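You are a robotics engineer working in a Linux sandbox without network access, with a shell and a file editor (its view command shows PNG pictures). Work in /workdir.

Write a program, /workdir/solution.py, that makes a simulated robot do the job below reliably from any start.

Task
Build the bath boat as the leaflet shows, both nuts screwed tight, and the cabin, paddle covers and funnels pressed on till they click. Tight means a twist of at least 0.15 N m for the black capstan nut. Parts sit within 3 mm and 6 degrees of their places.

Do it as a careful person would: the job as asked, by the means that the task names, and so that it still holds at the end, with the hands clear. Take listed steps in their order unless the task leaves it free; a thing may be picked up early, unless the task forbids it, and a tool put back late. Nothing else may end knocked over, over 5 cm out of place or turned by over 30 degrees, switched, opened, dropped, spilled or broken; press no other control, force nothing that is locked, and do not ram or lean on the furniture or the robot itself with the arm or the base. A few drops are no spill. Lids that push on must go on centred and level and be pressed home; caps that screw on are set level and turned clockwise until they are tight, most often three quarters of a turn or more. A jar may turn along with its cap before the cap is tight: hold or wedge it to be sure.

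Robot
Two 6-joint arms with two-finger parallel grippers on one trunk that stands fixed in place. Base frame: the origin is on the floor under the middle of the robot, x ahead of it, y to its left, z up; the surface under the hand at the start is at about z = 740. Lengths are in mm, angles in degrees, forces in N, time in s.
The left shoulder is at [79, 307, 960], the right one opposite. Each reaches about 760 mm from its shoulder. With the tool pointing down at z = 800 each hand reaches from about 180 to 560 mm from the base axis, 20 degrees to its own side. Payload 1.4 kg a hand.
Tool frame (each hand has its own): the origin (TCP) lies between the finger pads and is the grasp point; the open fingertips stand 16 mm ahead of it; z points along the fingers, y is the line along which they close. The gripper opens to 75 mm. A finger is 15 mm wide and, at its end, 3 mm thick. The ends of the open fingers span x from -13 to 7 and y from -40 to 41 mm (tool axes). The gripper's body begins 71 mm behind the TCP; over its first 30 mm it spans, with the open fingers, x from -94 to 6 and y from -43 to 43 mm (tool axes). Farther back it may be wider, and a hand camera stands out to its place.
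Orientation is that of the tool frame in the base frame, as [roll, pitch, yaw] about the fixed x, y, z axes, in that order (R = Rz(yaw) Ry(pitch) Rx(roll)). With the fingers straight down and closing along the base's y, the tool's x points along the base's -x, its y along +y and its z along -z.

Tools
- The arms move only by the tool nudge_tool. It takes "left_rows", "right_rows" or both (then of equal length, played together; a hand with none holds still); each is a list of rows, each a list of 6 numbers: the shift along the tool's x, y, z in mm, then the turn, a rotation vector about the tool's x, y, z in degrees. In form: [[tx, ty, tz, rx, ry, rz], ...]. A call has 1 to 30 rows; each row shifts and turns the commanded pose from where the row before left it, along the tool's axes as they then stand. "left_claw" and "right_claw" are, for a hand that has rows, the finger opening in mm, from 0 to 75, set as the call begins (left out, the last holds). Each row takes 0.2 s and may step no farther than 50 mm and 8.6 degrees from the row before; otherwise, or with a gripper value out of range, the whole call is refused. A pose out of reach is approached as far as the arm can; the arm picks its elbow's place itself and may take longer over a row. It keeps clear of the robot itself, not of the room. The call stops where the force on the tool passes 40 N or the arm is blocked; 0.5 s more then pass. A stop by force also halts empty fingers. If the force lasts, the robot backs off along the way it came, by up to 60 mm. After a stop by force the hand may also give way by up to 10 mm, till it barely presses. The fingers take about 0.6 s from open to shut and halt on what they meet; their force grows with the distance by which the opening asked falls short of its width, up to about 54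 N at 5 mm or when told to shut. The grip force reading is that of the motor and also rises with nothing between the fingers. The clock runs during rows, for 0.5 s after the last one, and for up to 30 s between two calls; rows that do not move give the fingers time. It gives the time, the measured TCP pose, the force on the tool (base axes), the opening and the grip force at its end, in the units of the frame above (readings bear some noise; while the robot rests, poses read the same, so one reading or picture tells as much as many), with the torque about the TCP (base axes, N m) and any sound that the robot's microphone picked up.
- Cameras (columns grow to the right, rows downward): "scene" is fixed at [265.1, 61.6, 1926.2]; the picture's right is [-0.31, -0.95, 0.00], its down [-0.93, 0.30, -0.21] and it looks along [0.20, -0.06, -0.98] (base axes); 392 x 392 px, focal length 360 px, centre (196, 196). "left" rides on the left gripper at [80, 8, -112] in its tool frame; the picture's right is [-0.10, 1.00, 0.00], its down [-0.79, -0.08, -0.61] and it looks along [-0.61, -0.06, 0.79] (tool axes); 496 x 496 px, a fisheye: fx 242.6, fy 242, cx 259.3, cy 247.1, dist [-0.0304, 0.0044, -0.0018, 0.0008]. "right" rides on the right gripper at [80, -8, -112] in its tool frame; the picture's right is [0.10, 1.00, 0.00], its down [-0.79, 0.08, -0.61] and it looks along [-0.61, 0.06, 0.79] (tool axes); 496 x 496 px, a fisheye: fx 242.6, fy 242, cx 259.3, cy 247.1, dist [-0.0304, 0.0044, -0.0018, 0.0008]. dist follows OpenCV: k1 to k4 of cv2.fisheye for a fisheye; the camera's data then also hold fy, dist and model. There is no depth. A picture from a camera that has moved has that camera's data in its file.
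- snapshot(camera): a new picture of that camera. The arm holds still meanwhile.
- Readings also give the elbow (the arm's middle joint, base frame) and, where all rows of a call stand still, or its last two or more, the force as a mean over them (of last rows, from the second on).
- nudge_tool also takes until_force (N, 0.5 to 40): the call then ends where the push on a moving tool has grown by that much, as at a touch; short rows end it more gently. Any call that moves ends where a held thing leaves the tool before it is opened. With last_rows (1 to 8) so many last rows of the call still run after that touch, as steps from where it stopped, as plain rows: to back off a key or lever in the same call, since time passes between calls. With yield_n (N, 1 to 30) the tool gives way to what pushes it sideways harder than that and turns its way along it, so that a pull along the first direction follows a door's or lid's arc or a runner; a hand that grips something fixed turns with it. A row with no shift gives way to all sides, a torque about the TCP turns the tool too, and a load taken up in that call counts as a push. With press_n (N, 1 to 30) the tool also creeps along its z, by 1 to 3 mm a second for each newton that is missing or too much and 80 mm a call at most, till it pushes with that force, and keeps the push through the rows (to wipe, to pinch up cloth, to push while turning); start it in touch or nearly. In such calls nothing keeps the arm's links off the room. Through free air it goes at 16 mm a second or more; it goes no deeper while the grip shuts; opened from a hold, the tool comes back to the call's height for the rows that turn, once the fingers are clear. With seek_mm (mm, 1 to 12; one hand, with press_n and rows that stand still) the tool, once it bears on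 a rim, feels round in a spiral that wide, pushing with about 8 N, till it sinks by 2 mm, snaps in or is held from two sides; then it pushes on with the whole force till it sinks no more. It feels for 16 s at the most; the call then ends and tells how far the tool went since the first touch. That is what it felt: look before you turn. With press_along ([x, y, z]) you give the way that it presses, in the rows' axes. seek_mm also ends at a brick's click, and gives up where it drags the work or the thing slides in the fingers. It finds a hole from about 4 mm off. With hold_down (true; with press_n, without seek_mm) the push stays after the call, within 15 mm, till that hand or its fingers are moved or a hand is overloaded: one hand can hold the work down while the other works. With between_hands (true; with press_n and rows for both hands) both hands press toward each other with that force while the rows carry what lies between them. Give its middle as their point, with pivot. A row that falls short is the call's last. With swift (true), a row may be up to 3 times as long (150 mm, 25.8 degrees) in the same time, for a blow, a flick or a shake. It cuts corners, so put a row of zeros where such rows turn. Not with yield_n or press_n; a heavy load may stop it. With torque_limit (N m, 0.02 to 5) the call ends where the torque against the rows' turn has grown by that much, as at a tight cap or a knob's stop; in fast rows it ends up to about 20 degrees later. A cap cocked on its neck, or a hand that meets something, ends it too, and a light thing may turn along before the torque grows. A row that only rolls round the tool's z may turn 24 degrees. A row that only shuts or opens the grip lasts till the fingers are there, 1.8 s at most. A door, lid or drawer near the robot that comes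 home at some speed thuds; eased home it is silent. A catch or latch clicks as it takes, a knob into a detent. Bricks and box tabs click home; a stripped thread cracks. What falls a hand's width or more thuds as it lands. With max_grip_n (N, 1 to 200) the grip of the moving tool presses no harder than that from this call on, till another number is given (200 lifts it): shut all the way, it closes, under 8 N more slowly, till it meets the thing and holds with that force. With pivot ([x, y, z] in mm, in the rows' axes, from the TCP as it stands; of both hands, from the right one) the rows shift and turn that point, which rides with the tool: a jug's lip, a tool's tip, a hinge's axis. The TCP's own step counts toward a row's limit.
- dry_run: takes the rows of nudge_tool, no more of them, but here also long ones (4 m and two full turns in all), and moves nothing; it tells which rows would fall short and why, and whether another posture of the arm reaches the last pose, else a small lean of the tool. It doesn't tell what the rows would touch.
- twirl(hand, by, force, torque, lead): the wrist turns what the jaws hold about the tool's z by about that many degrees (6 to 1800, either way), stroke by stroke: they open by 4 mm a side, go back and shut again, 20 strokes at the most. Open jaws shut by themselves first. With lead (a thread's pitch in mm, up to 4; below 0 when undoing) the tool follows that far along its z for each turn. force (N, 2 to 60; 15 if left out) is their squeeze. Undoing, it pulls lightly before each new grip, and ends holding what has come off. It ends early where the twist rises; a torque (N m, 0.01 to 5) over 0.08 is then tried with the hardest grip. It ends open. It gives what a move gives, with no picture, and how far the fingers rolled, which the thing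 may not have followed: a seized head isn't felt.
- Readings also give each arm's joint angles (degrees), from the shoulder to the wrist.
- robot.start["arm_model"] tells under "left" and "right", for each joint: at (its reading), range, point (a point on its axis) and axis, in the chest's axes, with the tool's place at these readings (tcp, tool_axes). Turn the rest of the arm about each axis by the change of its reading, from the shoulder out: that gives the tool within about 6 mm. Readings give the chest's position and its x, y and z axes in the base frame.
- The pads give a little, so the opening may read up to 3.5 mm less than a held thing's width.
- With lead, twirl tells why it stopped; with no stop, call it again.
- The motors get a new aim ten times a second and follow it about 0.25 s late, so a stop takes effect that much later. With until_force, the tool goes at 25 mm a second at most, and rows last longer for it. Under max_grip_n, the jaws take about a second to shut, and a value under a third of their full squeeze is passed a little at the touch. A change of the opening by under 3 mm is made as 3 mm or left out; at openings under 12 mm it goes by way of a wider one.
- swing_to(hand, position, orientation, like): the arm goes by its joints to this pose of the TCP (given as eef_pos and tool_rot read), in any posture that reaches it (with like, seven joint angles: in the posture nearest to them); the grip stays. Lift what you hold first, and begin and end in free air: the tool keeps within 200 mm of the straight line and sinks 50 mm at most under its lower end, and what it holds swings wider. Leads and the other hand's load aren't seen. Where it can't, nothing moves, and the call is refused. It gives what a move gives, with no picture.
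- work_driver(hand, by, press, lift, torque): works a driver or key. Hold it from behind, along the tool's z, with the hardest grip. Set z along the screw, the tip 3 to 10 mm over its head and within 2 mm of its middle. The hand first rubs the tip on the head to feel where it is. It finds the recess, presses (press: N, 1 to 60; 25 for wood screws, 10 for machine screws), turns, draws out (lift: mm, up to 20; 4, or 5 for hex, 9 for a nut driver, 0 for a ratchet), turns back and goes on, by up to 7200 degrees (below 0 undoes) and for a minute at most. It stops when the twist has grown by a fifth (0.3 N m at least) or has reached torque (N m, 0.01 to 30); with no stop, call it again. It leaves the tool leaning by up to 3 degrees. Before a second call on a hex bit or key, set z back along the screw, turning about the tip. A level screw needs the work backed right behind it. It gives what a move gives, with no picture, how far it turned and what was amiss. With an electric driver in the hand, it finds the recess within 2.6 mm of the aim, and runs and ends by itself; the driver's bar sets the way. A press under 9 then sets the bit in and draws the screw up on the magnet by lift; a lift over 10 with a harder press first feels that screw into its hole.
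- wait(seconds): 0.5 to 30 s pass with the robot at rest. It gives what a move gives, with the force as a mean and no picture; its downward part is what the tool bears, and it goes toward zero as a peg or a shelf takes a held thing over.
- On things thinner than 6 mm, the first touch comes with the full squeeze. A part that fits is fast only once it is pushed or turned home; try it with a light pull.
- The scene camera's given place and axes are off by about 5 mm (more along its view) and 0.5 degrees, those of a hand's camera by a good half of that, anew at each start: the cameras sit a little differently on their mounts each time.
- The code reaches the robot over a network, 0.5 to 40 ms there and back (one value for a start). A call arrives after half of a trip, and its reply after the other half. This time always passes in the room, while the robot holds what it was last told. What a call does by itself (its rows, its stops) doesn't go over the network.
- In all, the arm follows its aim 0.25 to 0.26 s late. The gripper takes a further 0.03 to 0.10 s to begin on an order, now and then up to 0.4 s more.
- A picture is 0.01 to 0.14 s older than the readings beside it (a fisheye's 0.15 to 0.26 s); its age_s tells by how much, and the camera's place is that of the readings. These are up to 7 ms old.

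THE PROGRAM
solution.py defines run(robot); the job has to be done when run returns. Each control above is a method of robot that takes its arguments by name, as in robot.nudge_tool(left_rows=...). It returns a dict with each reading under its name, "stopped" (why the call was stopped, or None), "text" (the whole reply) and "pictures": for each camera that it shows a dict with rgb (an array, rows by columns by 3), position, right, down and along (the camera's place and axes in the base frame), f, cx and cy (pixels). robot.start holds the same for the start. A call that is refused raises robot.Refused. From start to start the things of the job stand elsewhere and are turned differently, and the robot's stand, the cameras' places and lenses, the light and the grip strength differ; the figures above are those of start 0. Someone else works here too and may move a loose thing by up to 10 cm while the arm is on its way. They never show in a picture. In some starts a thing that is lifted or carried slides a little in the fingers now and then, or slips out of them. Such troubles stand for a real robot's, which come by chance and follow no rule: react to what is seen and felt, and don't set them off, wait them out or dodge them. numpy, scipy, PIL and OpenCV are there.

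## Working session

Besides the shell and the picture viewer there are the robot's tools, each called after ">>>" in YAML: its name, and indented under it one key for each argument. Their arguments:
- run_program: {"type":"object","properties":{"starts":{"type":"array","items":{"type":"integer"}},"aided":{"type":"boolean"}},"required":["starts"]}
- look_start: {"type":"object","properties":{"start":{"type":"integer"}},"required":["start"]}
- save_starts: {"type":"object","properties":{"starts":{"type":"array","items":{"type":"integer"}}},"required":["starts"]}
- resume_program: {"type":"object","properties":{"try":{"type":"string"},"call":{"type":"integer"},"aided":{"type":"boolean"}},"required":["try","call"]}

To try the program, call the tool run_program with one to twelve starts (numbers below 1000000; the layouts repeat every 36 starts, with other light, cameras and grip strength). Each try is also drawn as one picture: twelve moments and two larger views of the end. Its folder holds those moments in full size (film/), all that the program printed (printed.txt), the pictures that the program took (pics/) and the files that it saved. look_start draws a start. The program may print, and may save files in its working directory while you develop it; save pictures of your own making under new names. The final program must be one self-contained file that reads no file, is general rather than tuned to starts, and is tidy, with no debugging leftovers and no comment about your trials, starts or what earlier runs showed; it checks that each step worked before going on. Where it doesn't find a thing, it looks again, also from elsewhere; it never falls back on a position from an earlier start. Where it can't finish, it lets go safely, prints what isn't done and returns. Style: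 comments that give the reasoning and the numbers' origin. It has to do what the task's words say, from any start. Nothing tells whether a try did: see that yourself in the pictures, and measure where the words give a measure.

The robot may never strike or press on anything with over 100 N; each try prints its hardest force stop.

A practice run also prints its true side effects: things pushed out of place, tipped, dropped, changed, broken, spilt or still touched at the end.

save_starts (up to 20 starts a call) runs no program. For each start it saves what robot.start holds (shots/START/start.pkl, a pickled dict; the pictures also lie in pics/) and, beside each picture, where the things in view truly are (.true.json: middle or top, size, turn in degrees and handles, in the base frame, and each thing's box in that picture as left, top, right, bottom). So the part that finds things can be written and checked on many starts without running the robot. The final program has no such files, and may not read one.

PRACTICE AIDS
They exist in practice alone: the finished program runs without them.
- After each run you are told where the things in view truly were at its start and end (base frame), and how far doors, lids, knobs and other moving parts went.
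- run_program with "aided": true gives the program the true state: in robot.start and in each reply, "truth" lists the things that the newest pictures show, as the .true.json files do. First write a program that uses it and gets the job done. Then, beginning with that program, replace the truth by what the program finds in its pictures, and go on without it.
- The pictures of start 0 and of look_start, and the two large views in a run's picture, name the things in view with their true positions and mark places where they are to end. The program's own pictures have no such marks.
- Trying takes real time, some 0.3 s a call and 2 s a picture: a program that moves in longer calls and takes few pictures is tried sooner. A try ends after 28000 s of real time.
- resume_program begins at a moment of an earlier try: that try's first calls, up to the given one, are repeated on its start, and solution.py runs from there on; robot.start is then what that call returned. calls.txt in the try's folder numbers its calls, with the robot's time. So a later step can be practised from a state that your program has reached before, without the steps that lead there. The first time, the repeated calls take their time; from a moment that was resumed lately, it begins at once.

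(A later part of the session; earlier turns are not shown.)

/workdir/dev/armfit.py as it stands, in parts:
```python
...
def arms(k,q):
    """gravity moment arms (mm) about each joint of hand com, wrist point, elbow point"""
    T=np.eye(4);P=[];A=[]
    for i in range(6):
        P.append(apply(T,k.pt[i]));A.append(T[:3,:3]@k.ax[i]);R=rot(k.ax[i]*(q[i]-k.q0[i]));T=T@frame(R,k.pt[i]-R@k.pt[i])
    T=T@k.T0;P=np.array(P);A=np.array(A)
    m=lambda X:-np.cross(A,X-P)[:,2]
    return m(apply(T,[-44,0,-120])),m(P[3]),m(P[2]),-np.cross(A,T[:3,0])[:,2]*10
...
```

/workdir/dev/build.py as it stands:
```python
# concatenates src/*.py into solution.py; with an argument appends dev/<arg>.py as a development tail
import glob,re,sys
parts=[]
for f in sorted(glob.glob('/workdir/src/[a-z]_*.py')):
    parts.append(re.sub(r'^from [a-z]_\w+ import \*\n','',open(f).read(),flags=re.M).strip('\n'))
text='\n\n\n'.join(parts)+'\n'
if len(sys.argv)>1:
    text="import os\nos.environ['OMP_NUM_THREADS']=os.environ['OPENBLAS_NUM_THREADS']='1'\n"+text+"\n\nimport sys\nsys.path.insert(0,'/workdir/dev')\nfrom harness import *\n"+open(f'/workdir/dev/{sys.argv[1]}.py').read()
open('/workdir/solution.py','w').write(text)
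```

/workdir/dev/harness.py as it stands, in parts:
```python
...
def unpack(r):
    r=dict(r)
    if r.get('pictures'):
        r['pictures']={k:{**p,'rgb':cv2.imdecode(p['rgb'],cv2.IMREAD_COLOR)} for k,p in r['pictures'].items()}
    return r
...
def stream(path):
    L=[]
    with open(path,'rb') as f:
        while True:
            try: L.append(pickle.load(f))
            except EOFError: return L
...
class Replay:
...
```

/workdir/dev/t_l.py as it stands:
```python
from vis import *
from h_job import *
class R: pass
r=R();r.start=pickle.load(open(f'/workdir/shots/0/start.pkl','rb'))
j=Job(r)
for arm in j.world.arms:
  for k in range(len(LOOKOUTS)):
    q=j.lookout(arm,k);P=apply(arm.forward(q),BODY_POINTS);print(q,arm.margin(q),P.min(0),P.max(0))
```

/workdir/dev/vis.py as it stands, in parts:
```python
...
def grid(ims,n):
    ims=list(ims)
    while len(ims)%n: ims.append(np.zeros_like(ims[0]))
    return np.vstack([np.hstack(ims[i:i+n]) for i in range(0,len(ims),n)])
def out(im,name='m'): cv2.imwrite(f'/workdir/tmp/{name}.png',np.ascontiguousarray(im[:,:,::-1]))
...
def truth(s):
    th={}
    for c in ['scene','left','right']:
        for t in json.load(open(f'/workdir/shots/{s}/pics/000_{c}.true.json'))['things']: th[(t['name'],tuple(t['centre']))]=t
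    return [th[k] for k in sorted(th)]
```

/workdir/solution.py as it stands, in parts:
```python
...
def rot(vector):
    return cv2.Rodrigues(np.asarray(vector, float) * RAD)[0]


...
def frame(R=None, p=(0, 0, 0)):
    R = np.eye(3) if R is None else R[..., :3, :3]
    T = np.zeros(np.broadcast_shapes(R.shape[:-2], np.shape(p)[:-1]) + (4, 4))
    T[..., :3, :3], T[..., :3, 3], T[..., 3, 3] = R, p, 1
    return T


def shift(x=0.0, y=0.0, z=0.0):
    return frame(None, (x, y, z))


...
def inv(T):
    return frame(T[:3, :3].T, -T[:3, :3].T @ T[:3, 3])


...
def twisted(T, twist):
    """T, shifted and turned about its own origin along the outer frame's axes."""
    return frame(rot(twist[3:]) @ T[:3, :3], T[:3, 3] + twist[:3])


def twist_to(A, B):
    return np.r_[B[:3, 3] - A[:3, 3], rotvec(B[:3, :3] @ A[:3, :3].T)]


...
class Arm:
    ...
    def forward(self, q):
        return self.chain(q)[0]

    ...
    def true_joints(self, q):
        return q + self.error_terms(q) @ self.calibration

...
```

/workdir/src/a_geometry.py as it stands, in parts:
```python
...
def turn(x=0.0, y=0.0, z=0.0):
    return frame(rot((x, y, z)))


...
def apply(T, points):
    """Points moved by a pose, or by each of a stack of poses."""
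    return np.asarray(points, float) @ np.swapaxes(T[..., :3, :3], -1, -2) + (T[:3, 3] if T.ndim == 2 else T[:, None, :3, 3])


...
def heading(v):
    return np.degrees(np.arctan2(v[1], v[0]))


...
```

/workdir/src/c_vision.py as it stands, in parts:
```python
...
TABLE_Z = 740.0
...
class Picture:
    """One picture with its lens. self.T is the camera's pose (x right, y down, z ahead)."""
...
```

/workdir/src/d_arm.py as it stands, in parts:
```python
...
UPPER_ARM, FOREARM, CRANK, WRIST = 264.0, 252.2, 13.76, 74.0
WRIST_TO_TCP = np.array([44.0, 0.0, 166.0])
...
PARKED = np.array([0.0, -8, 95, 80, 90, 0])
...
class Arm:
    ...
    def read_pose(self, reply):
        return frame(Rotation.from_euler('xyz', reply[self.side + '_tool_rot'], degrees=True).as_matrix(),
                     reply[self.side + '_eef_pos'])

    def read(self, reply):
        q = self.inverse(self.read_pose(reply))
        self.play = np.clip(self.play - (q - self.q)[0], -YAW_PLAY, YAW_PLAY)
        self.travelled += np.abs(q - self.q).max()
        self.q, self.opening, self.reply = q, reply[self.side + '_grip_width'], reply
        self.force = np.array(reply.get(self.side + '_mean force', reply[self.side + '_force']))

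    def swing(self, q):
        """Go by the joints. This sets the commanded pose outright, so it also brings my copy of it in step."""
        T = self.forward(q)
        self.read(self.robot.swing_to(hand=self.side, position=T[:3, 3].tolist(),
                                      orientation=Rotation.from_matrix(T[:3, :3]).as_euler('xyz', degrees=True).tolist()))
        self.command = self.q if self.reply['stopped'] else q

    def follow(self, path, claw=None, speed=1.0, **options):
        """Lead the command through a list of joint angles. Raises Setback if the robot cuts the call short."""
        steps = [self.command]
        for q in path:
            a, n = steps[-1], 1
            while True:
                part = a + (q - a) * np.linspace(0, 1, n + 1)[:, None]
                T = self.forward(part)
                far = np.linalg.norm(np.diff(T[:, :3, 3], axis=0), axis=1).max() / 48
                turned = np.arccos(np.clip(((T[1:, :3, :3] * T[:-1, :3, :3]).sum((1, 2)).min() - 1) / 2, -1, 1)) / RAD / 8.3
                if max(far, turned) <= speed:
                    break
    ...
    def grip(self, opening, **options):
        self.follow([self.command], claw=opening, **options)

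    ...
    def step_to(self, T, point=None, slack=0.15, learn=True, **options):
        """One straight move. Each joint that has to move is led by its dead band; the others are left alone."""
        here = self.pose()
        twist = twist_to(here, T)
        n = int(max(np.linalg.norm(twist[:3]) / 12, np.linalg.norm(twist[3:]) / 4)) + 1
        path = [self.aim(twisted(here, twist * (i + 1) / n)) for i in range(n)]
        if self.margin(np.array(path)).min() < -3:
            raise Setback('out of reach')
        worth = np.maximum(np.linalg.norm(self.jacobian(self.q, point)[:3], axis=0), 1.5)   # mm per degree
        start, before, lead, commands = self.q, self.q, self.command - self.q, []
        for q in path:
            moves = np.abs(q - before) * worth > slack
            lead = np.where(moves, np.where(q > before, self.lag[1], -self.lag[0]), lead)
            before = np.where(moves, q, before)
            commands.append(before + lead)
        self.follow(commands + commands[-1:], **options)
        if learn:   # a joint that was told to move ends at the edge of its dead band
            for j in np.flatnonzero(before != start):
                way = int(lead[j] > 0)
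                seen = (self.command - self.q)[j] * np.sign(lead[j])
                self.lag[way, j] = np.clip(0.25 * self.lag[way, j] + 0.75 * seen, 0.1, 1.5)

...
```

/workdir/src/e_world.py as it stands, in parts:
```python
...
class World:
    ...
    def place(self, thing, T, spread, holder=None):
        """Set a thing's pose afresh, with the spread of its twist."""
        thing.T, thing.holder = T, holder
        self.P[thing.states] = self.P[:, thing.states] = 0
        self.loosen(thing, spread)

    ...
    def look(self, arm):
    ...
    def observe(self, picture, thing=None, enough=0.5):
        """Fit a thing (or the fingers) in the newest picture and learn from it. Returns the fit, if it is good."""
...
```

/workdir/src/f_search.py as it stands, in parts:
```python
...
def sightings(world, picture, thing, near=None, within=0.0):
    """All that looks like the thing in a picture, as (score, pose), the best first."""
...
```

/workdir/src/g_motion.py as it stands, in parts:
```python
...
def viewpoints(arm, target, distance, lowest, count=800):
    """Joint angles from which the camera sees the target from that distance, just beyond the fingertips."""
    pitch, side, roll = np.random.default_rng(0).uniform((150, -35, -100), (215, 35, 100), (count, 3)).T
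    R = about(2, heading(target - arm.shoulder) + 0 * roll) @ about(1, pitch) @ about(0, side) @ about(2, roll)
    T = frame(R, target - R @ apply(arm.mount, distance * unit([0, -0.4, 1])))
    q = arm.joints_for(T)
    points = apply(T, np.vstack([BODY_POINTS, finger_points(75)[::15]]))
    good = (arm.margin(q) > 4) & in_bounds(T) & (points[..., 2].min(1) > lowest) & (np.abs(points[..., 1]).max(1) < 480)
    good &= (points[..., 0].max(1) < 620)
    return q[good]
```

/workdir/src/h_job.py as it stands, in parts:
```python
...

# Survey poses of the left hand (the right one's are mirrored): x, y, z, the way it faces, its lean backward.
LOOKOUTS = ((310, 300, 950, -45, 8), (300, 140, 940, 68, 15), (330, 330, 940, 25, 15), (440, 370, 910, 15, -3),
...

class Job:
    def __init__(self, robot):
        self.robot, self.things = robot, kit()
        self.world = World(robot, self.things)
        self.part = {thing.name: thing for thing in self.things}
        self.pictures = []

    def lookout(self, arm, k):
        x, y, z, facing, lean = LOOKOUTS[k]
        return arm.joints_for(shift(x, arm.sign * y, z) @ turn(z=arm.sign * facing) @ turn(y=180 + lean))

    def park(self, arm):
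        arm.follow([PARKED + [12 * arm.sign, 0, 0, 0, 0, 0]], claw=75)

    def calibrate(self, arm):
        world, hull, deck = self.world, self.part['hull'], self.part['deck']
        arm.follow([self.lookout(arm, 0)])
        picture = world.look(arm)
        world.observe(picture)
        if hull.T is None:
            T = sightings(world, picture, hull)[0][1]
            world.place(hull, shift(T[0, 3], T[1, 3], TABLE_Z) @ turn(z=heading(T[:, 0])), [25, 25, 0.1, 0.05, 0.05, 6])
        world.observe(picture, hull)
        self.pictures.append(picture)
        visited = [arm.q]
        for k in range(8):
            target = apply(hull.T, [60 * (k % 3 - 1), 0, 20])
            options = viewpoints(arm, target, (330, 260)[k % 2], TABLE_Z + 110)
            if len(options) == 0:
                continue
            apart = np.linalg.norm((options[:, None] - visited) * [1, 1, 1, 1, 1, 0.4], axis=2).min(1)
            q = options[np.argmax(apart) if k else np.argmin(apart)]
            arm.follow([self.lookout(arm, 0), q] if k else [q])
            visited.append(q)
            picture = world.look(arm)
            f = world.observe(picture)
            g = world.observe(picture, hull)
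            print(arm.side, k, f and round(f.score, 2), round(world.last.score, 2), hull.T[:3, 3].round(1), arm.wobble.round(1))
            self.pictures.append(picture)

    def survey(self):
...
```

>>> run_program:
  starts: [1,4,8,11]

```text
start 1: the program ran to its end; ended at 123 s after 63 calls; force stops 0; side effects: none; picture: runs/012_start1/film.png
truly, at the start (base frame, mm): blue boat hull middle [385.0, 164.0, 770.0], turned -86.0 degrees; steel ballast bar middle [221.0, 7.0, 750.0], turned -146.0 degrees; orange paddle wheels middle [476.0, -129.0, 774.0], turned -81.0 degrees; yellow rudder middle [221.0, -74.0, 745.0], turned -158.0 degrees; brown boat deck middle [530.0, 157.0, 751.0], turned -86.0 degrees; teal cabin roof middle [467.0, 406.0, 748.0], turned 114.0 degrees; cream wheelhouse middle [687.0, -92.0, 754.0], turned 116.0 degrees; white mast middle [514.0, -209.0, 787.0], turned -81.0 degrees; life ring middle [251.0, 345.0, 745.0], turned -79.0 degrees; black capstan nut middle [554.0, 525.0, 749.0], turned -124.0 degrees; black capstan nut middle [188.0, 394.0, 749.0], turned 22.0 degrees; red paddle cover middle [361.0, 496.0, 749.0], turned 116.0 degrees; green paddle cover middle [216.0, 157.0, 749.0], turned 54.0 degrees; white boat cabin middle [357.0, -137.0, 766.0], turned -115.0 degrees; yellow boat funnel middle [518.0, -326.0, 751.0], turned 51.0 degrees; yellow boat funnel middle [353.0, -259.0, 751.0], turned 41.0 degrees
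truly, at the end (base frame, mm): blue boat hull middle [385.0, 164.0, 770.0], turned -86.0 degrees; steel ballast bar middle [221.0, 7.0, 750.0], turned -146.0 degrees; orange paddle wheels middle [476.0, -129.0, 774.0], turned -81.0 degrees; yellow rudder middle [221.0, -74.0, 745.0], turned -158.0 degrees; brown boat deck middle [530.0, 157.0, 751.0], turned -86.0 degrees; teal cabin roof middle [467.0, 406.0, 748.0], turned 114.0 degrees; cream wheelhouse middle [687.0, -92.0, 754.0], turned 116.0 degrees; white mast middle [514.0, -209.0, 787.0], turned -81.0 degrees; life ring middle [251.0, 345.0, 745.0], turned -79.0 degrees; black capstan nut middle [554.0, 525.0, 749.0], turned -124.0 degrees; black capstan nut middle [188.0, 394.0, 749.0], turned 22.0 degrees; red paddle cover middle [361.0, 496.0, 749.0], turned 116.0 degrees; green paddle cover middle [216.0, 157.0, 749.0], turned 54.0 degrees; white boat cabin middle [357.0, -137.0, 766.0], turned -115.0 degrees; yellow boat funnel middle [518.0, -326.0, 751.0], turned 51.0 degrees; yellow boat funnel middle [353.0, -259.0, 751.0], turned 41.0 degrees
[377.7  173.04 770.  ] -85.56501051635719 [array([ 0.19, -1.11, -0.1 ,  1.38, -3.56, -0.99,  0.13,  0.28,  0.26,  1.48,  1.17]), array([ 0.68, -0.37, -1.44,  0.14,  0.94,  0.44,  0.18, -0.11,  0.46,  0.52,  1.7 ])]

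start 4: the program ran to its end; ended at 124 s after 63 calls; force stops 0; side effects: none; picture: runs/012_start4/film.png
truly, at the start (base frame, mm): blue boat hull middle [471.0, 118.0, 770.0], turned 97.0 degrees; steel ballast bar middle [284.0, -331.0, 750.0], turned -108.0 degrees; orange paddle wheels middle [536.0, -211.0, 774.0], turned -103.0 degrees; yellow rudder middle [303.0, -51.0, 745.0], turned -109.0 degrees; brown boat deck middle [629.0, 153.0, 751.0], turned -94.0 degrees; teal cabin roof middle [606.0, 397.0, 748.0], turned -175.0 degrees; cream wheelhouse middle [367.0, -22.0, 754.0], turned 105.0 degrees; white mast middle [541.0, -299.0, 787.0], turned -103.0 degrees; life ring middle [374.0, 243.0, 745.0], turned 80.0 degrees; black capstan nut middle [303.0, 127.0, 749.0], turned 58.0 degrees; black capstan nut middle [431.0, 463.0, 749.0], turned -170.0 degrees; red paddle cover middle [544.0, 466.0, 749.0], turned 6.0 degrees; green paddle cover middle [352.0, 320.0, 749.0], turned -173.0 degrees; white boat cabin middle [406.0, -303.0, 760.0], turned 98.0 degrees; yellow boat funnel middle [280.0, -136.0, 751.0], turned 10.0 degrees; yellow boat funnel middle [641.0, -185.0, 751.0], turned 84.0 degrees
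truly, at the end (base frame, mm): blue boat hull middle [471.0, 118.0, 770.0], turned 97.0 degrees; steel ballast bar middle [284.0, -331.0, 750.0], turned -108.0 degrees; orange paddle wheels middle [536.0, -211.0, 774.0], turned -103.0 degrees; yellow rudder middle [303.0, -51.0, 745.0], turned -109.0 degrees; brown boat deck middle [629.0, 153.0, 751.0], turned -94.0 degrees; teal cabin roof middle [606.0, 397.0, 748.0], turned -175.0 degrees; cream wheelhouse middle [367.0, -22.0, 754.0], turned 105.0 degrees; white mast middle [541.0, -299.0, 787.0], turned -103.0 degrees; life ring middle [374.0, 243.0, 745.0], turned 80.0 degrees; black capstan nut middle [303.0, 127.0, 749.0], turned 58.0 degrees; black capstan nut middle [431.0, 463.0, 749.0], turned -170.0 degrees; red paddle cover middle [544.0, 466.0, 749.0], turned 6.0 degrees; green paddle cover middle [352.0, 320.0, 749.0], turned -173.0 degrees; white boat cabin middle [406.0, -303.0, 760.0], turned 98.0 degrees; yellow boat funnel middle [280.0, -136.0, 751.0], turned 10.0 degrees; yellow boat funnel middle [641.0, -185.0, 751.0], turned 84.0 degrees
[471.71 120.25 769.99] 97.91437298570277 [array([ 0.62, -0.13, -0.72,  0.16,  0.09, -0.27, -0.07,  0.2 ,  0.33,  1.14,  1.53]), array([-0.23, -0.55, -0.67, -0.1 ,  0.2 , -0.34,  0.03,  0.21,  0.31,  0.77,  1.49])]

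start 8: the program crashed; ended at 4 s after 4 calls; force stops 0; side effects: none; picture: runs/012_start8/film.png
truly, at the start (base frame, mm): blue boat hull middle [575.0, 30.0, 770.0], turned -78.0 degrees; steel ballast bar middle [479.0, -117.0, 750.0], turned 101.0 degrees; orange paddle wheels middle [717.0, -230.0, 774.0], turned -96.0 degrees; yellow rudder middle [578.0, -354.0, 745.0], turned -133.0 degrees; brown boat deck middle [695.0, 87.0, 751.0], turned 98.0 degrees; teal cabin roof middle [574.0, 320.0, 748.0], turned 101.0 degrees; cream wheelhouse middle [435.0, -377.0, 754.0], turned 15.0 degrees; white mast middle [733.0, -316.0, 787.0], turned -96.0 degrees; life ring middle [379.0, 276.0, 745.0], turned 69.0 degrees; black capstan nut middle [469.0, 78.0, 749.0], turned 47.0 degrees; black capstan nut middle [436.0, 273.0, 749.0], turned -37.0 degrees; red paddle cover middle [369.0, 399.0, 749.0], turned 67.0 degrees; green paddle cover middle [450.0, 172.0, 749.0], turned 135.0 degrees; white boat cabin middle [411.0, -41.0, 760.0], turned -95.0 degrees; yellow boat funnel middle [616.0, -413.0, 751.0], turned -125.0 degrees; yellow boat funnel middle [385.0, -186.0, 751.0], turned 82.0 degrees
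truly, at the end (base frame, mm): blue boat hull middle [575.0, 30.0, 770.0], turned -78.0 degrees; steel ballast bar middle [479.0, -117.0, 750.0], turned 101.0 degrees; orange paddle wheels middle [717.0, -230.0, 774.0], turned -96.0 degrees; yellow rudder middle [578.0, -354.0, 745.0], turned -133.0 degrees; brown boat deck middle [695.0, 87.0, 751.0], turned 98.0 degrees; teal cabin roof middle [574.0, 320.0, 748.0], turned 101.0 degrees; cream wheelhouse middle [435.0, -377.0, 754.0], turned 15.0 degrees; white mast middle [733.0, -316.0, 787.0], turned -96.0 degrees; life ring middle [379.0, 276.0, 745.0], turned 69.0 degrees; black capstan nut middle [469.0, 78.0, 749.0], turned 47.0 degrees; black capstan nut middle [436.0, 273.0, 749.0], turned -37.0 degrees; red paddle cover middle [369.0, 399.0, 749.0], turned 67.0 degrees; green paddle cover middle [450.0, 172.0, 749.0], turned 135.0 degrees; white boat cabin middle [411.0, -41.0, 760.0], turned -95.0 degrees; yellow boat funnel middle [616.0, -413.0, 751.0], turned -125.0 degrees; yellow boat funnel middle [385.0, -186.0, 751.0], turned 82.0 degrees
Traceback (most recent call last):
  File "solution.py", line 1215, in run
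    job.survey()
    ~~~~~~~~~~^^
  File "solution.py", line 1199, in survey
    self.calibrate(arm)
    ~~~~~~~~~~~~~~^^^^^
  File "solution.py", line 1175, in calibrate
    T = sightings(world, picture, hull)[0][1]
        ~~~~~~~~~~~~~~~~~~~~~~~~~~~~~~~^^^
IndexError: list index out of range

start 11: the program crashed; ended at 4 s after 4 calls; force stops 0; side effects: none; picture: runs/012_start11/film.png
truly, at the start (base frame, mm): blue boat hull middle [452.0, -116.0, 770.0], turned 45.0 degrees; steel ballast bar middle [247.0, -315.0, 750.0], turned 82.0 degrees; orange paddle wheels middle [481.0, -364.0, 774.0], turned -133.0 degrees; yellow rudder middle [364.0, -579.0, 745.0], turned -165.0 degrees; brown boat deck middle [642.0, -119.0, 751.0], turned -98.0 degrees; teal cabin roof middle [610.0, 163.0, 748.0], turned 122.0 degrees; cream wheelhouse middle [634.0, -430.0, 754.0], turned 144.0 degrees; white mast middle [442.0, -442.0, 787.0], turned -133.0 degrees; life ring middle [446.0, 313.0, 745.0], turned -162.0 degrees; black capstan nut middle [493.0, 197.0, 749.0], turned 153.0 degrees; black capstan nut middle [526.0, 295.0, 749.0], turned 80.0 degrees; red paddle cover middle [751.0, 139.0, 749.0], turned 82.0 degrees; green paddle cover middle [567.0, 363.0, 749.0], turned 126.0 degrees; white boat cabin middle [323.0, -420.0, 760.0], turned -108.0 degrees; yellow boat funnel middle [475.0, -585.0, 751.0], turned 124.0 degrees; yellow boat funnel middle [322.0, -320.0, 751.0], turned -174.0 degrees
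truly, at the end (base frame, mm): blue boat hull middle [452.0, -116.0, 770.0], turned 45.0 degrees; steel ballast bar middle [247.0, -315.0, 750.0], turned 82.0 degrees; orange paddle wheels middle [481.0, -364.0, 774.0], turned -133.0 degrees; yellow rudder middle [364.0, -579.0, 745.0], turned -165.0 degrees; brown boat deck middle [642.0, -119.0, 751.0], turned -98.0 degrees; teal cabin roof middle [610.0, 163.0, 748.0], turned 122.0 degrees; cream wheelhouse middle [634.0, -430.0, 754.0], turned 144.0 degrees; white mast middle [442.0, -442.0, 787.0], turned -133.0 degrees; life ring middle [446.0, 313.0, 745.0], turned -162.0 degrees; black capstan nut middle [493.0, 197.0, 749.0], turned 153.0 degrees; black capstan nut middle [526.0, 295.0, 749.0], turned 80.0 degrees; red paddle cover middle [751.0, 139.0, 749.0], turned 82.0 degrees; green paddle cover middle [567.0, 363.0, 749.0], turned 126.0 degrees; white boat cabin middle [323.0, -420.0, 760.0], turned -108.0 degrees; yellow boat funnel middle [475.0, -585.0, 751.0], turned 124.0 degrees; yellow boat funnel middle [322.0, -320.0, 751.0], turned -174.0 degrees
Traceback (most recent call last):
  File "solution.py", line 1215, in run
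    job.survey()
    ~~~~~~~~~~^^
  File "solution.py", line 1199, in survey
    self.calibrate(arm)
    ~~~~~~~~~~~~~~^^^^^
  File "solution.py", line 1175, in calibrate
    T = sightings(world, picture, hull)[0][1]
        ~~~~~~~~~~~~~~~~~~~~~~~~~~~~~~~^^^
IndexError: list index out of range
```

```bash
cd /workdir && cat runs/012_start1/log.txt; cat runs/012_start4/log.txt | cut -c1-60 | paste - - ; cd dev; cat > t_a.py <<'EOF'
from vis import *
from harness import *
ims=[]
for run,idx in(('012_start8',[0]),('012_start11',[0]),('012_start1',[0,9,10,11,12,13])):
    P=[list(unpack(r)['pictures'].values())[0] for n,k,r in stream(f'/workdir/runs/{run}/calls.pkl') if n=='snapshot']
    ims+=[cv2.resize(P[i]['rgb'],(400,400),interpolation=cv2.INTER_AREA) for i in idx]
out(grid(ims,4))
EOF
python3 t_a.py
```

```text
left 0 0.65 0.8 [371.2 157.6 740. ] [-0.5  0.6 -0.4  0.2  0.1 -0.1]
left 1 0.61 0.84 [383.5 159.5 740. ] [-0.  -0.4 -0.   0.1 -0.1 -0.1]
left 2 None 0.78 [382.8 165.3 740. ] [ 0.2  0.3  0.2  0.2 -0.1 -0.1]
left 3 0.76 0.84 [383.9 168.5 740. ] [-0.3 -0.1 -0.  -0.1 -0.  -0.1]
left 4 0.66 0.82 [384.8 169.3 740. ] [-0.3 -0.  -0.2 -0.   0.   0.1]
left 5 0.61 0.89 [384.7 168.2 740. ] [ 0.2 -0.2 -0.2 -0.  -0.1 -0.1]
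left 6 0.55 0.77 [382.2 162.9 740. ] [ 0.7 -0.   0.4 -0.2 -0.1  0.2]
left 7 0.59 0.89 [382.2 163.8 740. ] [-0.1  0.8 -0.2  0.1  0.   0.2]
right 0 0.59 0.9 [380.6 160.2 740. ] [ 0.   0.1  0.  -0.   0.  -0. ]
right 1 0.69 0.92 [378.6 155.7 740. ] [ 0.1 -0.2  0.2 -0.1 -0.   0.2]
right 2 0.69 0.84 [378.6 155.4 740. ] [-0.4  0.8  0.1  0.  -0.   0.3]
right 3 0.61 0.85 [379.  156.5 740. ] [-0.2  0.9 -0.3  0.  -0.1  0. ]
right 4 0.51 0.75 [378.5 154.9 740. ] [-0.8  1.1  0.1  0.1  0.2 -0.2]
right 5 0.71 0.8 [378.6 155.3 740. ] [-0.4 -1.4  0.3 -0.3 -0.1  0.3]
right 6 0.66 0.78 [378.6 155.2 740. ] [ 0.4 -0.  -0.6  0.1  0.  -0.2]
right 7 0.67 0.82 [379.  156.1 740. ] [-1.5  1.5 -0.9  0.2  0.2  0.2]
left 0 0.61 0.82 [465.7 133.3 740. ] [-0.2  0.2 -0.1  0.  -0	left 1 0.62 0.82 [469.6 134.4 740. ] [-0.1 -0.4 -0.  -0.   0
left 2 None 0.87 [469.  132.1 740. ] [ 0.1 -0.1 -0.7  0.1  0	left 3 None 0.71 [467.2 132.5 740. ] [ 0.1 -0.1  0.4 -0.   0
left 4 0.74 0.86 [467.4 132.2 740. ] [ 0.2 -0.  -0.2 -0.  -0	left 5 0.69 0.93 [467.5 132.1 740. ] [-0.3  0.3 -0.1  0.1 -0
left 6 0.75 0.82 [467.4 131.4 740. ] [ 0.8 -0.4  0.5 -0.1 -0	left 7 0.72 0.88 [467.1 132.  740. ] [ 0.6 -0.1  0.3  0.  -0
right 0 0.6 0.77 [468.3 134.9 740. ] [-0. -0.  0. -0. -0. -0	right 1 0.66 0.84 [469.2 137.  740. ] [-0.3  0.4 -0.  -0.   
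right 2 None 0.84 [469.9 138.4 740. ] [ 0.4 -0.2  0.5  0.  -	right 3 0.75 0.8 [469.8 138.2 740. ] [ 0.3 -0.2 -0.3 -0.1 -0
right 4 0.63 0.87 [469.8 138.  740. ] [-0.8 -0.1 -0.6 -0.2  	right 5 0.71 0.43 [469.8 138.1 740. ] [-0. -0. -0. -0.  0.  
right 6 0.74 0.73 [469.3 136.9 740. ] [-0.1  0.6  0.6  0.2  	right 7 0.53 0.76 [469.3 137.1 740. ] [-0.8  0.3 -0.  -0.   
```

View /workdir/tmp/m.png

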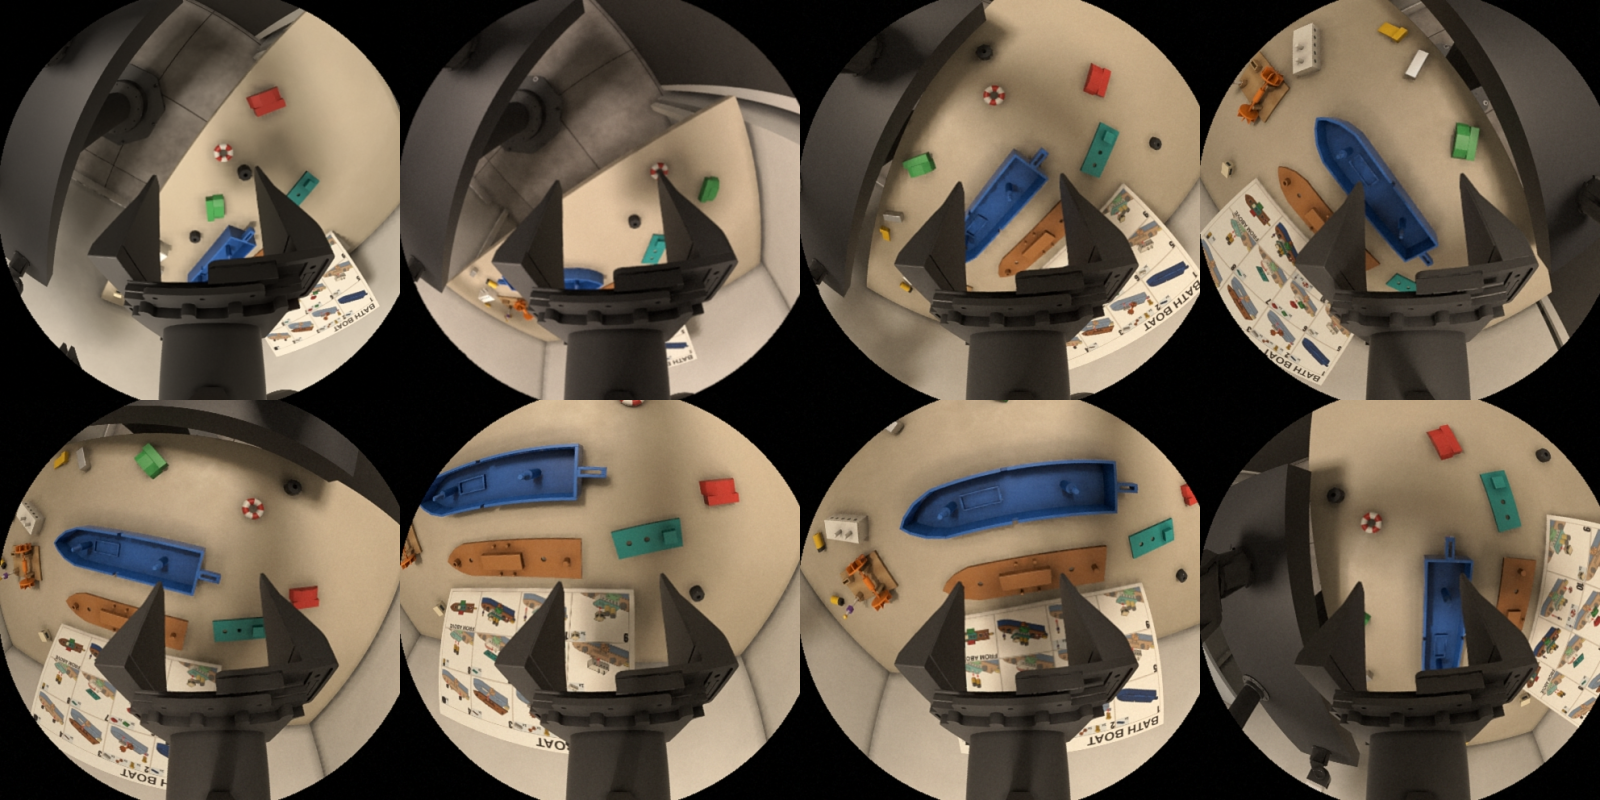

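```bash
cd /workdir; cd dev; export OMP_NUM_THREADS=1 OPENBLAS_NUM_THREADS=1; cat > t_b.py <<'EOF'
from vis import *
from harness import *
from h_job import *
from scipy.optimize import least_squares
import contextlib,io
for run,s in(('012_start1',1),('012_start4',4)):
    j=Job(Replay(run))
    obs=[];o=j.world.observe
    def spy(p,t=None,**k):
        f=o(p,t,**k)
        if f and t is not None: obs.append((p,f))
        return f
    j.world.observe=spy
    with contextlib.redirect_stdout(io.StringIO()): j.survey()
    t=[t for t in truth(s) if 'hull' in t['name']][0];W=frame(rot((0,0,t['yaw'])),t['centre'])@shift(17,0,-30)
    for arm in j.world.arms:
        U=[(p,f) for p,f in obs if p.arm is arm]
        def res(v,base):
            arm.calibration=v[:11];R=[]
            for p,f in U:
                pred=inv(arm.forward(arm.true_joints(p.q)+p.play*np.eye(6)[0])@arm.mount)@twisted(W,np.r_[v[11],v[12],0,0,0,v[13]])
                L=np.linalg.cholesky(np.linalg.inv(np.linalg.inv(f.information+1e-3*np.eye(6))+np.diag([.5]*3+[.3]*3)**2)).T
                R.append(L@twist_to(pred,f.T))
            return np.concatenate(R+[v[:6]/3,(v[6:11]-[0.1,.3,.4,.8,1.2])/.4,v[11:13]/base,v[13:]/.4])
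        for base in(0.4,30):
            r=least_squares(res,np.zeros(14),args=(base,));print(s,arm.side,base,round(r.cost,1),r.x)
EOF
python3 t_b.py
```

```text
1 left 0.4 225.7 [-0.54 -0.8   0.21  0.99 -3.48 -0.7   0.43 -0.37 -0.22  1.22 -1.04 -3.13  1.56 -0.54]
1 left 30 96.6 [-0.22 -2.62  0.9   1.17 -3.58 -0.97  0.46  0.16  0.08  1.83  1.52 -9.48  7.42  0.  ]
1 right 0.4 130.8 [-0.46 -2.04 -0.68  0.1   0.91  0.12  0.46 -0.22  0.5   0.25  2.37  0.32  0.48 -0.24]
1 right 30 124.2 [-0.29 -1.11 -1.53  0.08  0.91  0.01  0.38 -0.28  0.54  0.37  1.82  0.86  3.82  0.  ]
4 left 0.4 44.6 [ 0.35 -0.04 -1.1   0.05  0.11 -0.07 -0.16  0.32  0.52  1.14  1.47 -0.11 -0.    0.33]
4 left 30 44.0 [-0.03 -0.17 -0.96  0.03  0.11 -0.1  -0.16  0.34  0.52  1.13  1.57 -1.68 -2.55  0.  ]
4 right 0.4 48.8 [-0.4  -1.86 -0.09 -0.29  0.14 -0.42  0.24  0.15  0.36  0.62  1.79  0.22  0.12  0.86]
4 right 30 44.8 [-1.4  -1.47 -0.41 -0.33  0.14 -0.56  0.22  0.12  0.37  0.67  1.54  8.84 -6.16  0.04]
```

```bash
cd /workdir/dev; export OMP_NUM_THREADS=1 OPENBLAS_NUM_THREADS=1; cat > t_c.py <<'EOF'
from vis import *
from harness import *
from h_job import *
from scipy.optimize import least_squares
import contextlib,io
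def fk(arm,q,E):
    def X(k): return twisted(np.eye(4),E[k]) if E[k].any() else np.eye(4)
    T=shift(*arm.shoulder)@X(0)@turn(z=q[0])@shift(x=20)@X(1)@turn(y=q[1])@shift(z=UPPER_ARM)@X(2)@turn(y=q[2]-CRANK)@shift(z=FOREARM)@turn(y=CRANK)@X(3)@turn(y=q[3])@shift(z=WRIST)@X(4)@turn(x=q[4]-90)@X(5)@turn(z=q[5])@shift(*WRIST_TO_TCP)@X(6)
    return T
for run,s in(('012_start1',1),('012_start4',4)):
    j=Job(Replay(run))
    obs=[];o=j.world.observe
    def spy(p,t=None,**k):
        f=o(p,t,**k)
        if f and t is not None: obs.append((p,f))
        return f
    j.world.observe=spy
    with contextlib.redirect_stdout(io.StringIO()): j.survey()
    t=[t for t in truth(s) if 'hull' in t['name']][0];W=frame(rot((0,0,t['yaw'])),t['centre'])@shift(17,0,-30)
    for arm in j.world.arms:
        U=[(p,f) for p,f in obs if p.arm is arm]
        Ls=[np.linalg.cholesky(np.linalg.inv(np.linalg.inv(f.information+1e-3*np.eye(6))+np.diag([.5]*3+[.3]*3)**2)).T for p,f in U]
        def res(v,raw=False):
            arm.calibration=v[:11];R=[];E=v[14:].reshape(7,6)
            for (p,f),L in zip(U,Ls):
                pred=inv(fk(arm,arm.true_joints(p.q)+p.play*np.eye(6)[0],E)@arm.mount)@twisted(W,np.r_[v[11],v[12],0,0,0,v[13]])
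                R.append((np.eye(6) if raw else L)@twist_to(pred,f.T))
            if raw: return np.array(R)
            return np.concatenate(R+[v[:6]/3,(v[6:11]-[0.1,.3,.4,.8,1.2])/.4,v[11:13]/.4,v[13:14]/.4,v[14:]/10])
        v=np.zeros(56)
        v[:14]=least_squares(lambda x:res(np.r_[x,np.zeros(42)]),np.zeros(14)).x
        r=res(v);J=np.array([(res(v+1e-3*e)-r)/1e-3 for e in np.eye(56)]).T
        use=list(range(14));print(s,arm.side,round(r@r/2))
        for it in range(3):
            best=[]
            for k in range(14,56):
                if k in use: continue
                x=np.linalg.lstsq(J[:,use+[k]],-r,rcond=None)[0];e=r+J[:,use+[k]]@x;best.append((round(e@e/2),divmod(k-14,6),round(float(x[-1]),2),k))
            best.sort();print('  ',[b[:3] for b in best[:4]]);use.append(best[0][3])
        if s==1: print(np.c_[res(v,True),[p.q for p,f in U]])
EOF
python3 t_c.py
```

```text
1 left 226
   [(103, (0, 0), 12.58), (124, (0, 1), -20.76), (164, (0, 4), -1.91), (188, (3, 2), 7.73)]
   [(93, (3, 2), 4.01), (95, (3, 0), -12.88), (96, (5, 2), -3.02), (96, (6, 2), -3.02)]
   [(85, (0, 4), -0.85), (87, (5, 2), -3.01), (87, (6, 2), -3.01), (89, (0, 1), -7.25)]
[[   0.48   -5.83   -1.19    0.62    0.04    0.74   -8.88    7.65  102.68   74.47   85.87   35.18]
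 [   0.43    3.13    1.36   -0.77    0.18    0.45  -12.59    5.38  102.64   64.37   97.66   34.38]
 [   0.57    1.92    1.37    0.13    0.59   -0.39  -38.89  -10.22  139.78   27.5    68.26  -95.93]
 [  -0.7    -2.55   -1.28    0.79    0.38   -0.89  -53.48   25.48   80.95   77.81   67.24 -106.72]
 [  -0.12    3.09   -0.06   -0.04    0.12   -0.23   13.87   -3.12  137.5    30.76  114.69  -68.36]
 [   0.17    0.44    0.42   -0.16    0.44    0.3   -60.47   31.51   85.01   76.82   64.6    54.77]
 [   0.47   -0.59   -0.66    0.08   -0.24   -0.59  -10.3    50.25   60.77   80.45  114.69  -38.84]
 [  -2.17    1.53   -1.55   -0.15   -0.85    0.15   -1.83  -30.24  139.     46.54  109.93  106.64]
 [   0.52    2.43    0.61   -0.18   -0.03    0.62  -52.36    1.05  134.48   27.79   71.17   67.7 ]]
1 right 131
   [(118, (3, 5), -0.58), (123, (0, 3), -0.82), (124, (0, 1), -4.32), (124, (5, 2), -3.52)]
   [(107, (0, 3), -0.99), (109, (0, 1), -5.34), (110, (0, 0), -6.82), (112, (3, 3), 0.46)]
   [(103, (0, 1), -3.79), (103, (2, 2), -2.3), (104, (0, 0), -4.67), (104, (1, 3), 0.86)]
[[ -0.55   1.18   1.91  -0.09   1.08  -0.77  57.02  30.12  76.63  42.08  83.48 -56.03]
 [  1.    -2.02  -0.06  -0.23  -0.06   0.5   37.39  64.11  31.76  74.75  65.39  58.58]
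 [ -0.71  -0.     0.35  -0.26  -0.35   0.73  39.3    9.07 109.31  33.21  79.54  73.43]
 [ -1.21  -0.4   -0.4    1.06  -0.09   0.06  67.26  52.67  51.12  55.11 115.38  65.89]
 [  0.58  -1.51  -2.73   0.05   0.73  -0.67  37.99  51.75  39.58  80.16  59.72 -92.8 ]
 [  2.56  -0.74   0.34   0.35  -0.48   1.26  32.56  41.56  72.82  53.18  67.24  49.08]
 [ -0.07   1.49  -0.2    0.07   0.86  -0.35  71.8   59.68  24.91  76.91 109.11 -30.87]
 [ -3.25   1.32   0.25   0.72  -0.58  -0.09  61.33  33.63  85.14  32.95 107.47  40.76]]
4 left 45
   [(40, (0, 3), 0.46), (40, (0, 4), -0.7), (41, (1, 1), -1.97), (41, (2, 1), -1.97)]
   [(37, (1, 3), -0.54), (38, (0, 4), -0.48), (38, (2, 5), 0.38), (39, (0, 0), 1.02)]
   [(34, (1, 1), -1.97), (34, (2, 1), -1.97), (34, (2, 5), 0.49), (34, (3, 1), -1.97)]
4 right 49
   [(41, (0, 4), -0.8), (42, (1, 3), 1.05), (43, (5, 1), 2.83), (44, (5, 2), -2.77)]
   [(31, (1, 3), 1.3), (34, (6, 1), -1.1), (34, (6, 3), 0.29), (34, (6, 5), 1.42)]
   [(26, (5, 2), -2.86), (26, (6, 2), -2.86), (28, (0, 0), -3.85), (28, (2, 3), 0.23)]
```

```bash
cd /workdir/dev; export OMP_NUM_THREADS=1 OPENBLAS_NUM_THREADS=1; cat > t_d.py <<'EOF'
from vis import *
from harness import *
from h_job import *
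for run in('012_start1','012_start4'):
  L=stream(f'/workdir/runs/{run}/calls.pkl');j=Job(Replay(run))
  for a,b in list(zip(L,L[1:]))[:22]:
    if b[0]=='snapshot':
        arm=j.world.arms[b[1]['camera']=='right'];p=unpack(b[2])['pictures'][arm.side]
        print(twist_to(arm.read_pose(a[2])@arm.mount,Picture(p).T),p['age_s'],a[2]['t'],b[2]['taken'],len(a[1][arm.side+'_rows']))
EOF
python3 t_d.py
```

```text
[ 0.01 -0.42  0.18  0.12 -0.04  0.04] 0.178 5.0  8
[ 0.25 -0.18  0.19  0.05 -0.06  0.02] 0.2 7.7  3
[-0.   -0.04  0.16 -0.13 -0.03  0.06] 0.189 12.1  18
[ 0.24  0.14  0.22 -0.09  0.03 -0.03] 0.192 18.5  28
[ 0.02  0.25  0.17 -0.02  0.03 -0.04] 0.192 26.1  1
[-0.32 -0.15  0.03  0.06 -0.17 -0.03] 0.171 32.4  27
[ 0.2   0.08  0.04 -0.08  0.03  0.03] 0.172 37.4  21
[-0.32 -0.01  0.33  0.03 -0.17  0.05] 0.19 42.5  21
[ 0.14  0.26 -0.02  0.02 -0.14  0.06] 0.189 47.3  20
[ 0.06 -0.12  0.04  0.02  0.02 -0.03] 0.176 4.4  8
[ 0.03 -0.15 -0.13  0.03 -0.01 -0.01] 0.187 7.1  5
[-0.14  0.14 -0.25 -0.15  0.02 -0.01] 0.162 12.0  20
[-0.22  0.33 -0.48 -0.12  0.03 -0.05] 0.158 19.6  1
[ 0.45 -0.11 -0.33 -0.03 -0.09 -0.02] 0.175 25.6  26
[-0.07 -0.29 -0.18 -0.07  0.03 -0.12] 0.167 31.5  25
[ 0.23 -0.19 -0.03 -0.01 -0.11 -0.07] 0.179 37.1  24
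[-0.15  0.18 -0.23 -0.1  -0.01 -0.12] 0.184 42.6  24
[-0.33  0.17 -0.11  0.01  0.03 -0.09] 0.158 48.1  23
```

```bash
cd /workdir && python3 - <<'EOF'
s=open('src/d_arm.py').read()
s=s.replace('''    def follow(self, path, claw=None, speed=1.0, **options):
        """Lead the command through a list of joint angles. Raises Setback if the robot cuts the call short."""
        steps = [self.command]
        for q in path:''','''    def follow(self, path, claw=None, speed=1.0, rest=2, **options):
        """Lead the command through a list of joint angles. Raises Setback if the robot cuts the call short.

        The arm trails by 0.25 s and a picture is as old again, so the last rows stand still.
        """
        steps = [self.command]
        for q in list(path) + list(path[-1:]) * rest:''')
s=s.replace("self.follow([self.command], claw=opening, **options)","self.follow([self.command], claw=opening, rest=1, **options)")
s=s.replace("self.follow(commands + commands[-1:], **options)","self.follow(commands, **options)")
open('src/d_arm.py','w').write(s)
s=open('src/g_motion.py').read()
s=s.replace("(150, -35, -100), (215, 35, 100)","(130, -30, -100), (200, 30, 100)")
open('src/g_motion.py','w').write(s)
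s=open('src/h_job.py').read()
a=s.index('# Survey poses');b=s.index('class Job')
s=s[:a]+'''# Survey poses of the left hand (the right one's are mirrored): x, y, z, the way it faces, its tilt forward.
LOOKOUTS = ((400, 170, 970, -20, 18), (330, 130, 950, -15, 0), (340, 340, 950, 5, 0), (420, 390, 940, 40, 22),
            (520, 350, 920, 5, 30), (500, 140, 920, -10, 30))


'''+s[b:]
s=s.replace('facing, lean = ','facing, tilt = ').replace('turn(y=180 + lean)','turn(y=180 - tilt)')
a=s.index('    def calibrate')
s=s[:a]+'''    def glance(self, arm, q):
        """Go to q, take a picture and calibrate on the fingers and the hull."""
        world, hull = self.world, self.part['hull']
        arm.follow(q)
        picture = world.look(arm)
        self.pictures.append(picture)
        f = world.observe(picture)
        if hull.T is None:
            for score, T in sightings(world, picture, hull)[:1]:
                if score > 0.55:
                    world.place(hull, shift(T[0, 3], T[1, 3], TABLE_Z) @ turn(z=heading(T[:, 0])), [25, 25, 0.1, 0.05, 0.05, 6])
        if hull.T is not None:
            world.observe(picture, hull)
            print(arm.side, f and round(f.score, 2), round(world.last.score, 2), hull.T[:3, 3].round(1), arm.wobble.round(1))

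    def calibrate(self, arm):
        visited, home = [arm.q], self.lookout(arm, 0)
        for k in range(8):
            target = apply(self.part['hull'].T, [60 * (k % 3 - 1), 0, 20])
            options = viewpoints(arm, target, (330, 260)[k % 2], TABLE_Z + 110)
            if len(options):
                apart = np.linalg.norm((options[:, None] - visited) * [1, 1, 1, 1, 1, 0.4], axis=2).min(1)
                visited.append(options[np.argmax(apart)])
                self.glance(arm, [home, visited[-1]])
        arm.follow([home])

    def survey(self):
        for arm in self.world.arms:
            arm.swing(PARKED + [12 * arm.sign, 0, 0, 0, 0, 0])
        for arm in self.world.arms:
            for k in range(len(LOOKOUTS)):
                self.glance(arm, [self.lookout(arm, k)])
            self.calibrate(arm)
            self.park(arm)
'''
open('src/h_job.py','w').write(s)
EOF
python3 dev/build.py tail_survey; cd dev; export OMP_NUM_THREADS=1 OPENBLAS_NUM_THREADS=1; python3 t_l.py | head -6
```

```text
[-20.94  12.55  90.71  56.71  89.71  -0.89] 28.290385594504095 [ 261.19  102.72 1040.07] [ 481.71  243.29 1204.11]
[-30.12  19.32  86.95  72.07  90.   -15.12] 12.9254960249269 [ 218.82   59.91 1027.36] [ 435.    184.55 1164.83]
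[ 7.7  11.85 96.78 69.86 90.    2.7 ] 15.1406523638545 [ 230.92  293.41 1026.61] [ 440.59  394.41 1163.36]
[ 12.5   12.13  98.49  47.61  79.95 -25.76] 37.38967391132396 [ 294.58  275.64 1001.96] [ 499.41  465.06 1175.82]
[ 6.33 24.72 88.12 34.65 90.67  1.15] 50.353413703483334 [369.6  294.74 967.72] [ 573.34  400.22 1157.44]
[-21.03  26.17  85.89  35.87  84.47  -9.58] 49.132313663685075 [348.49  85.54 967.79] [ 556.48  204.   1157.98]
```

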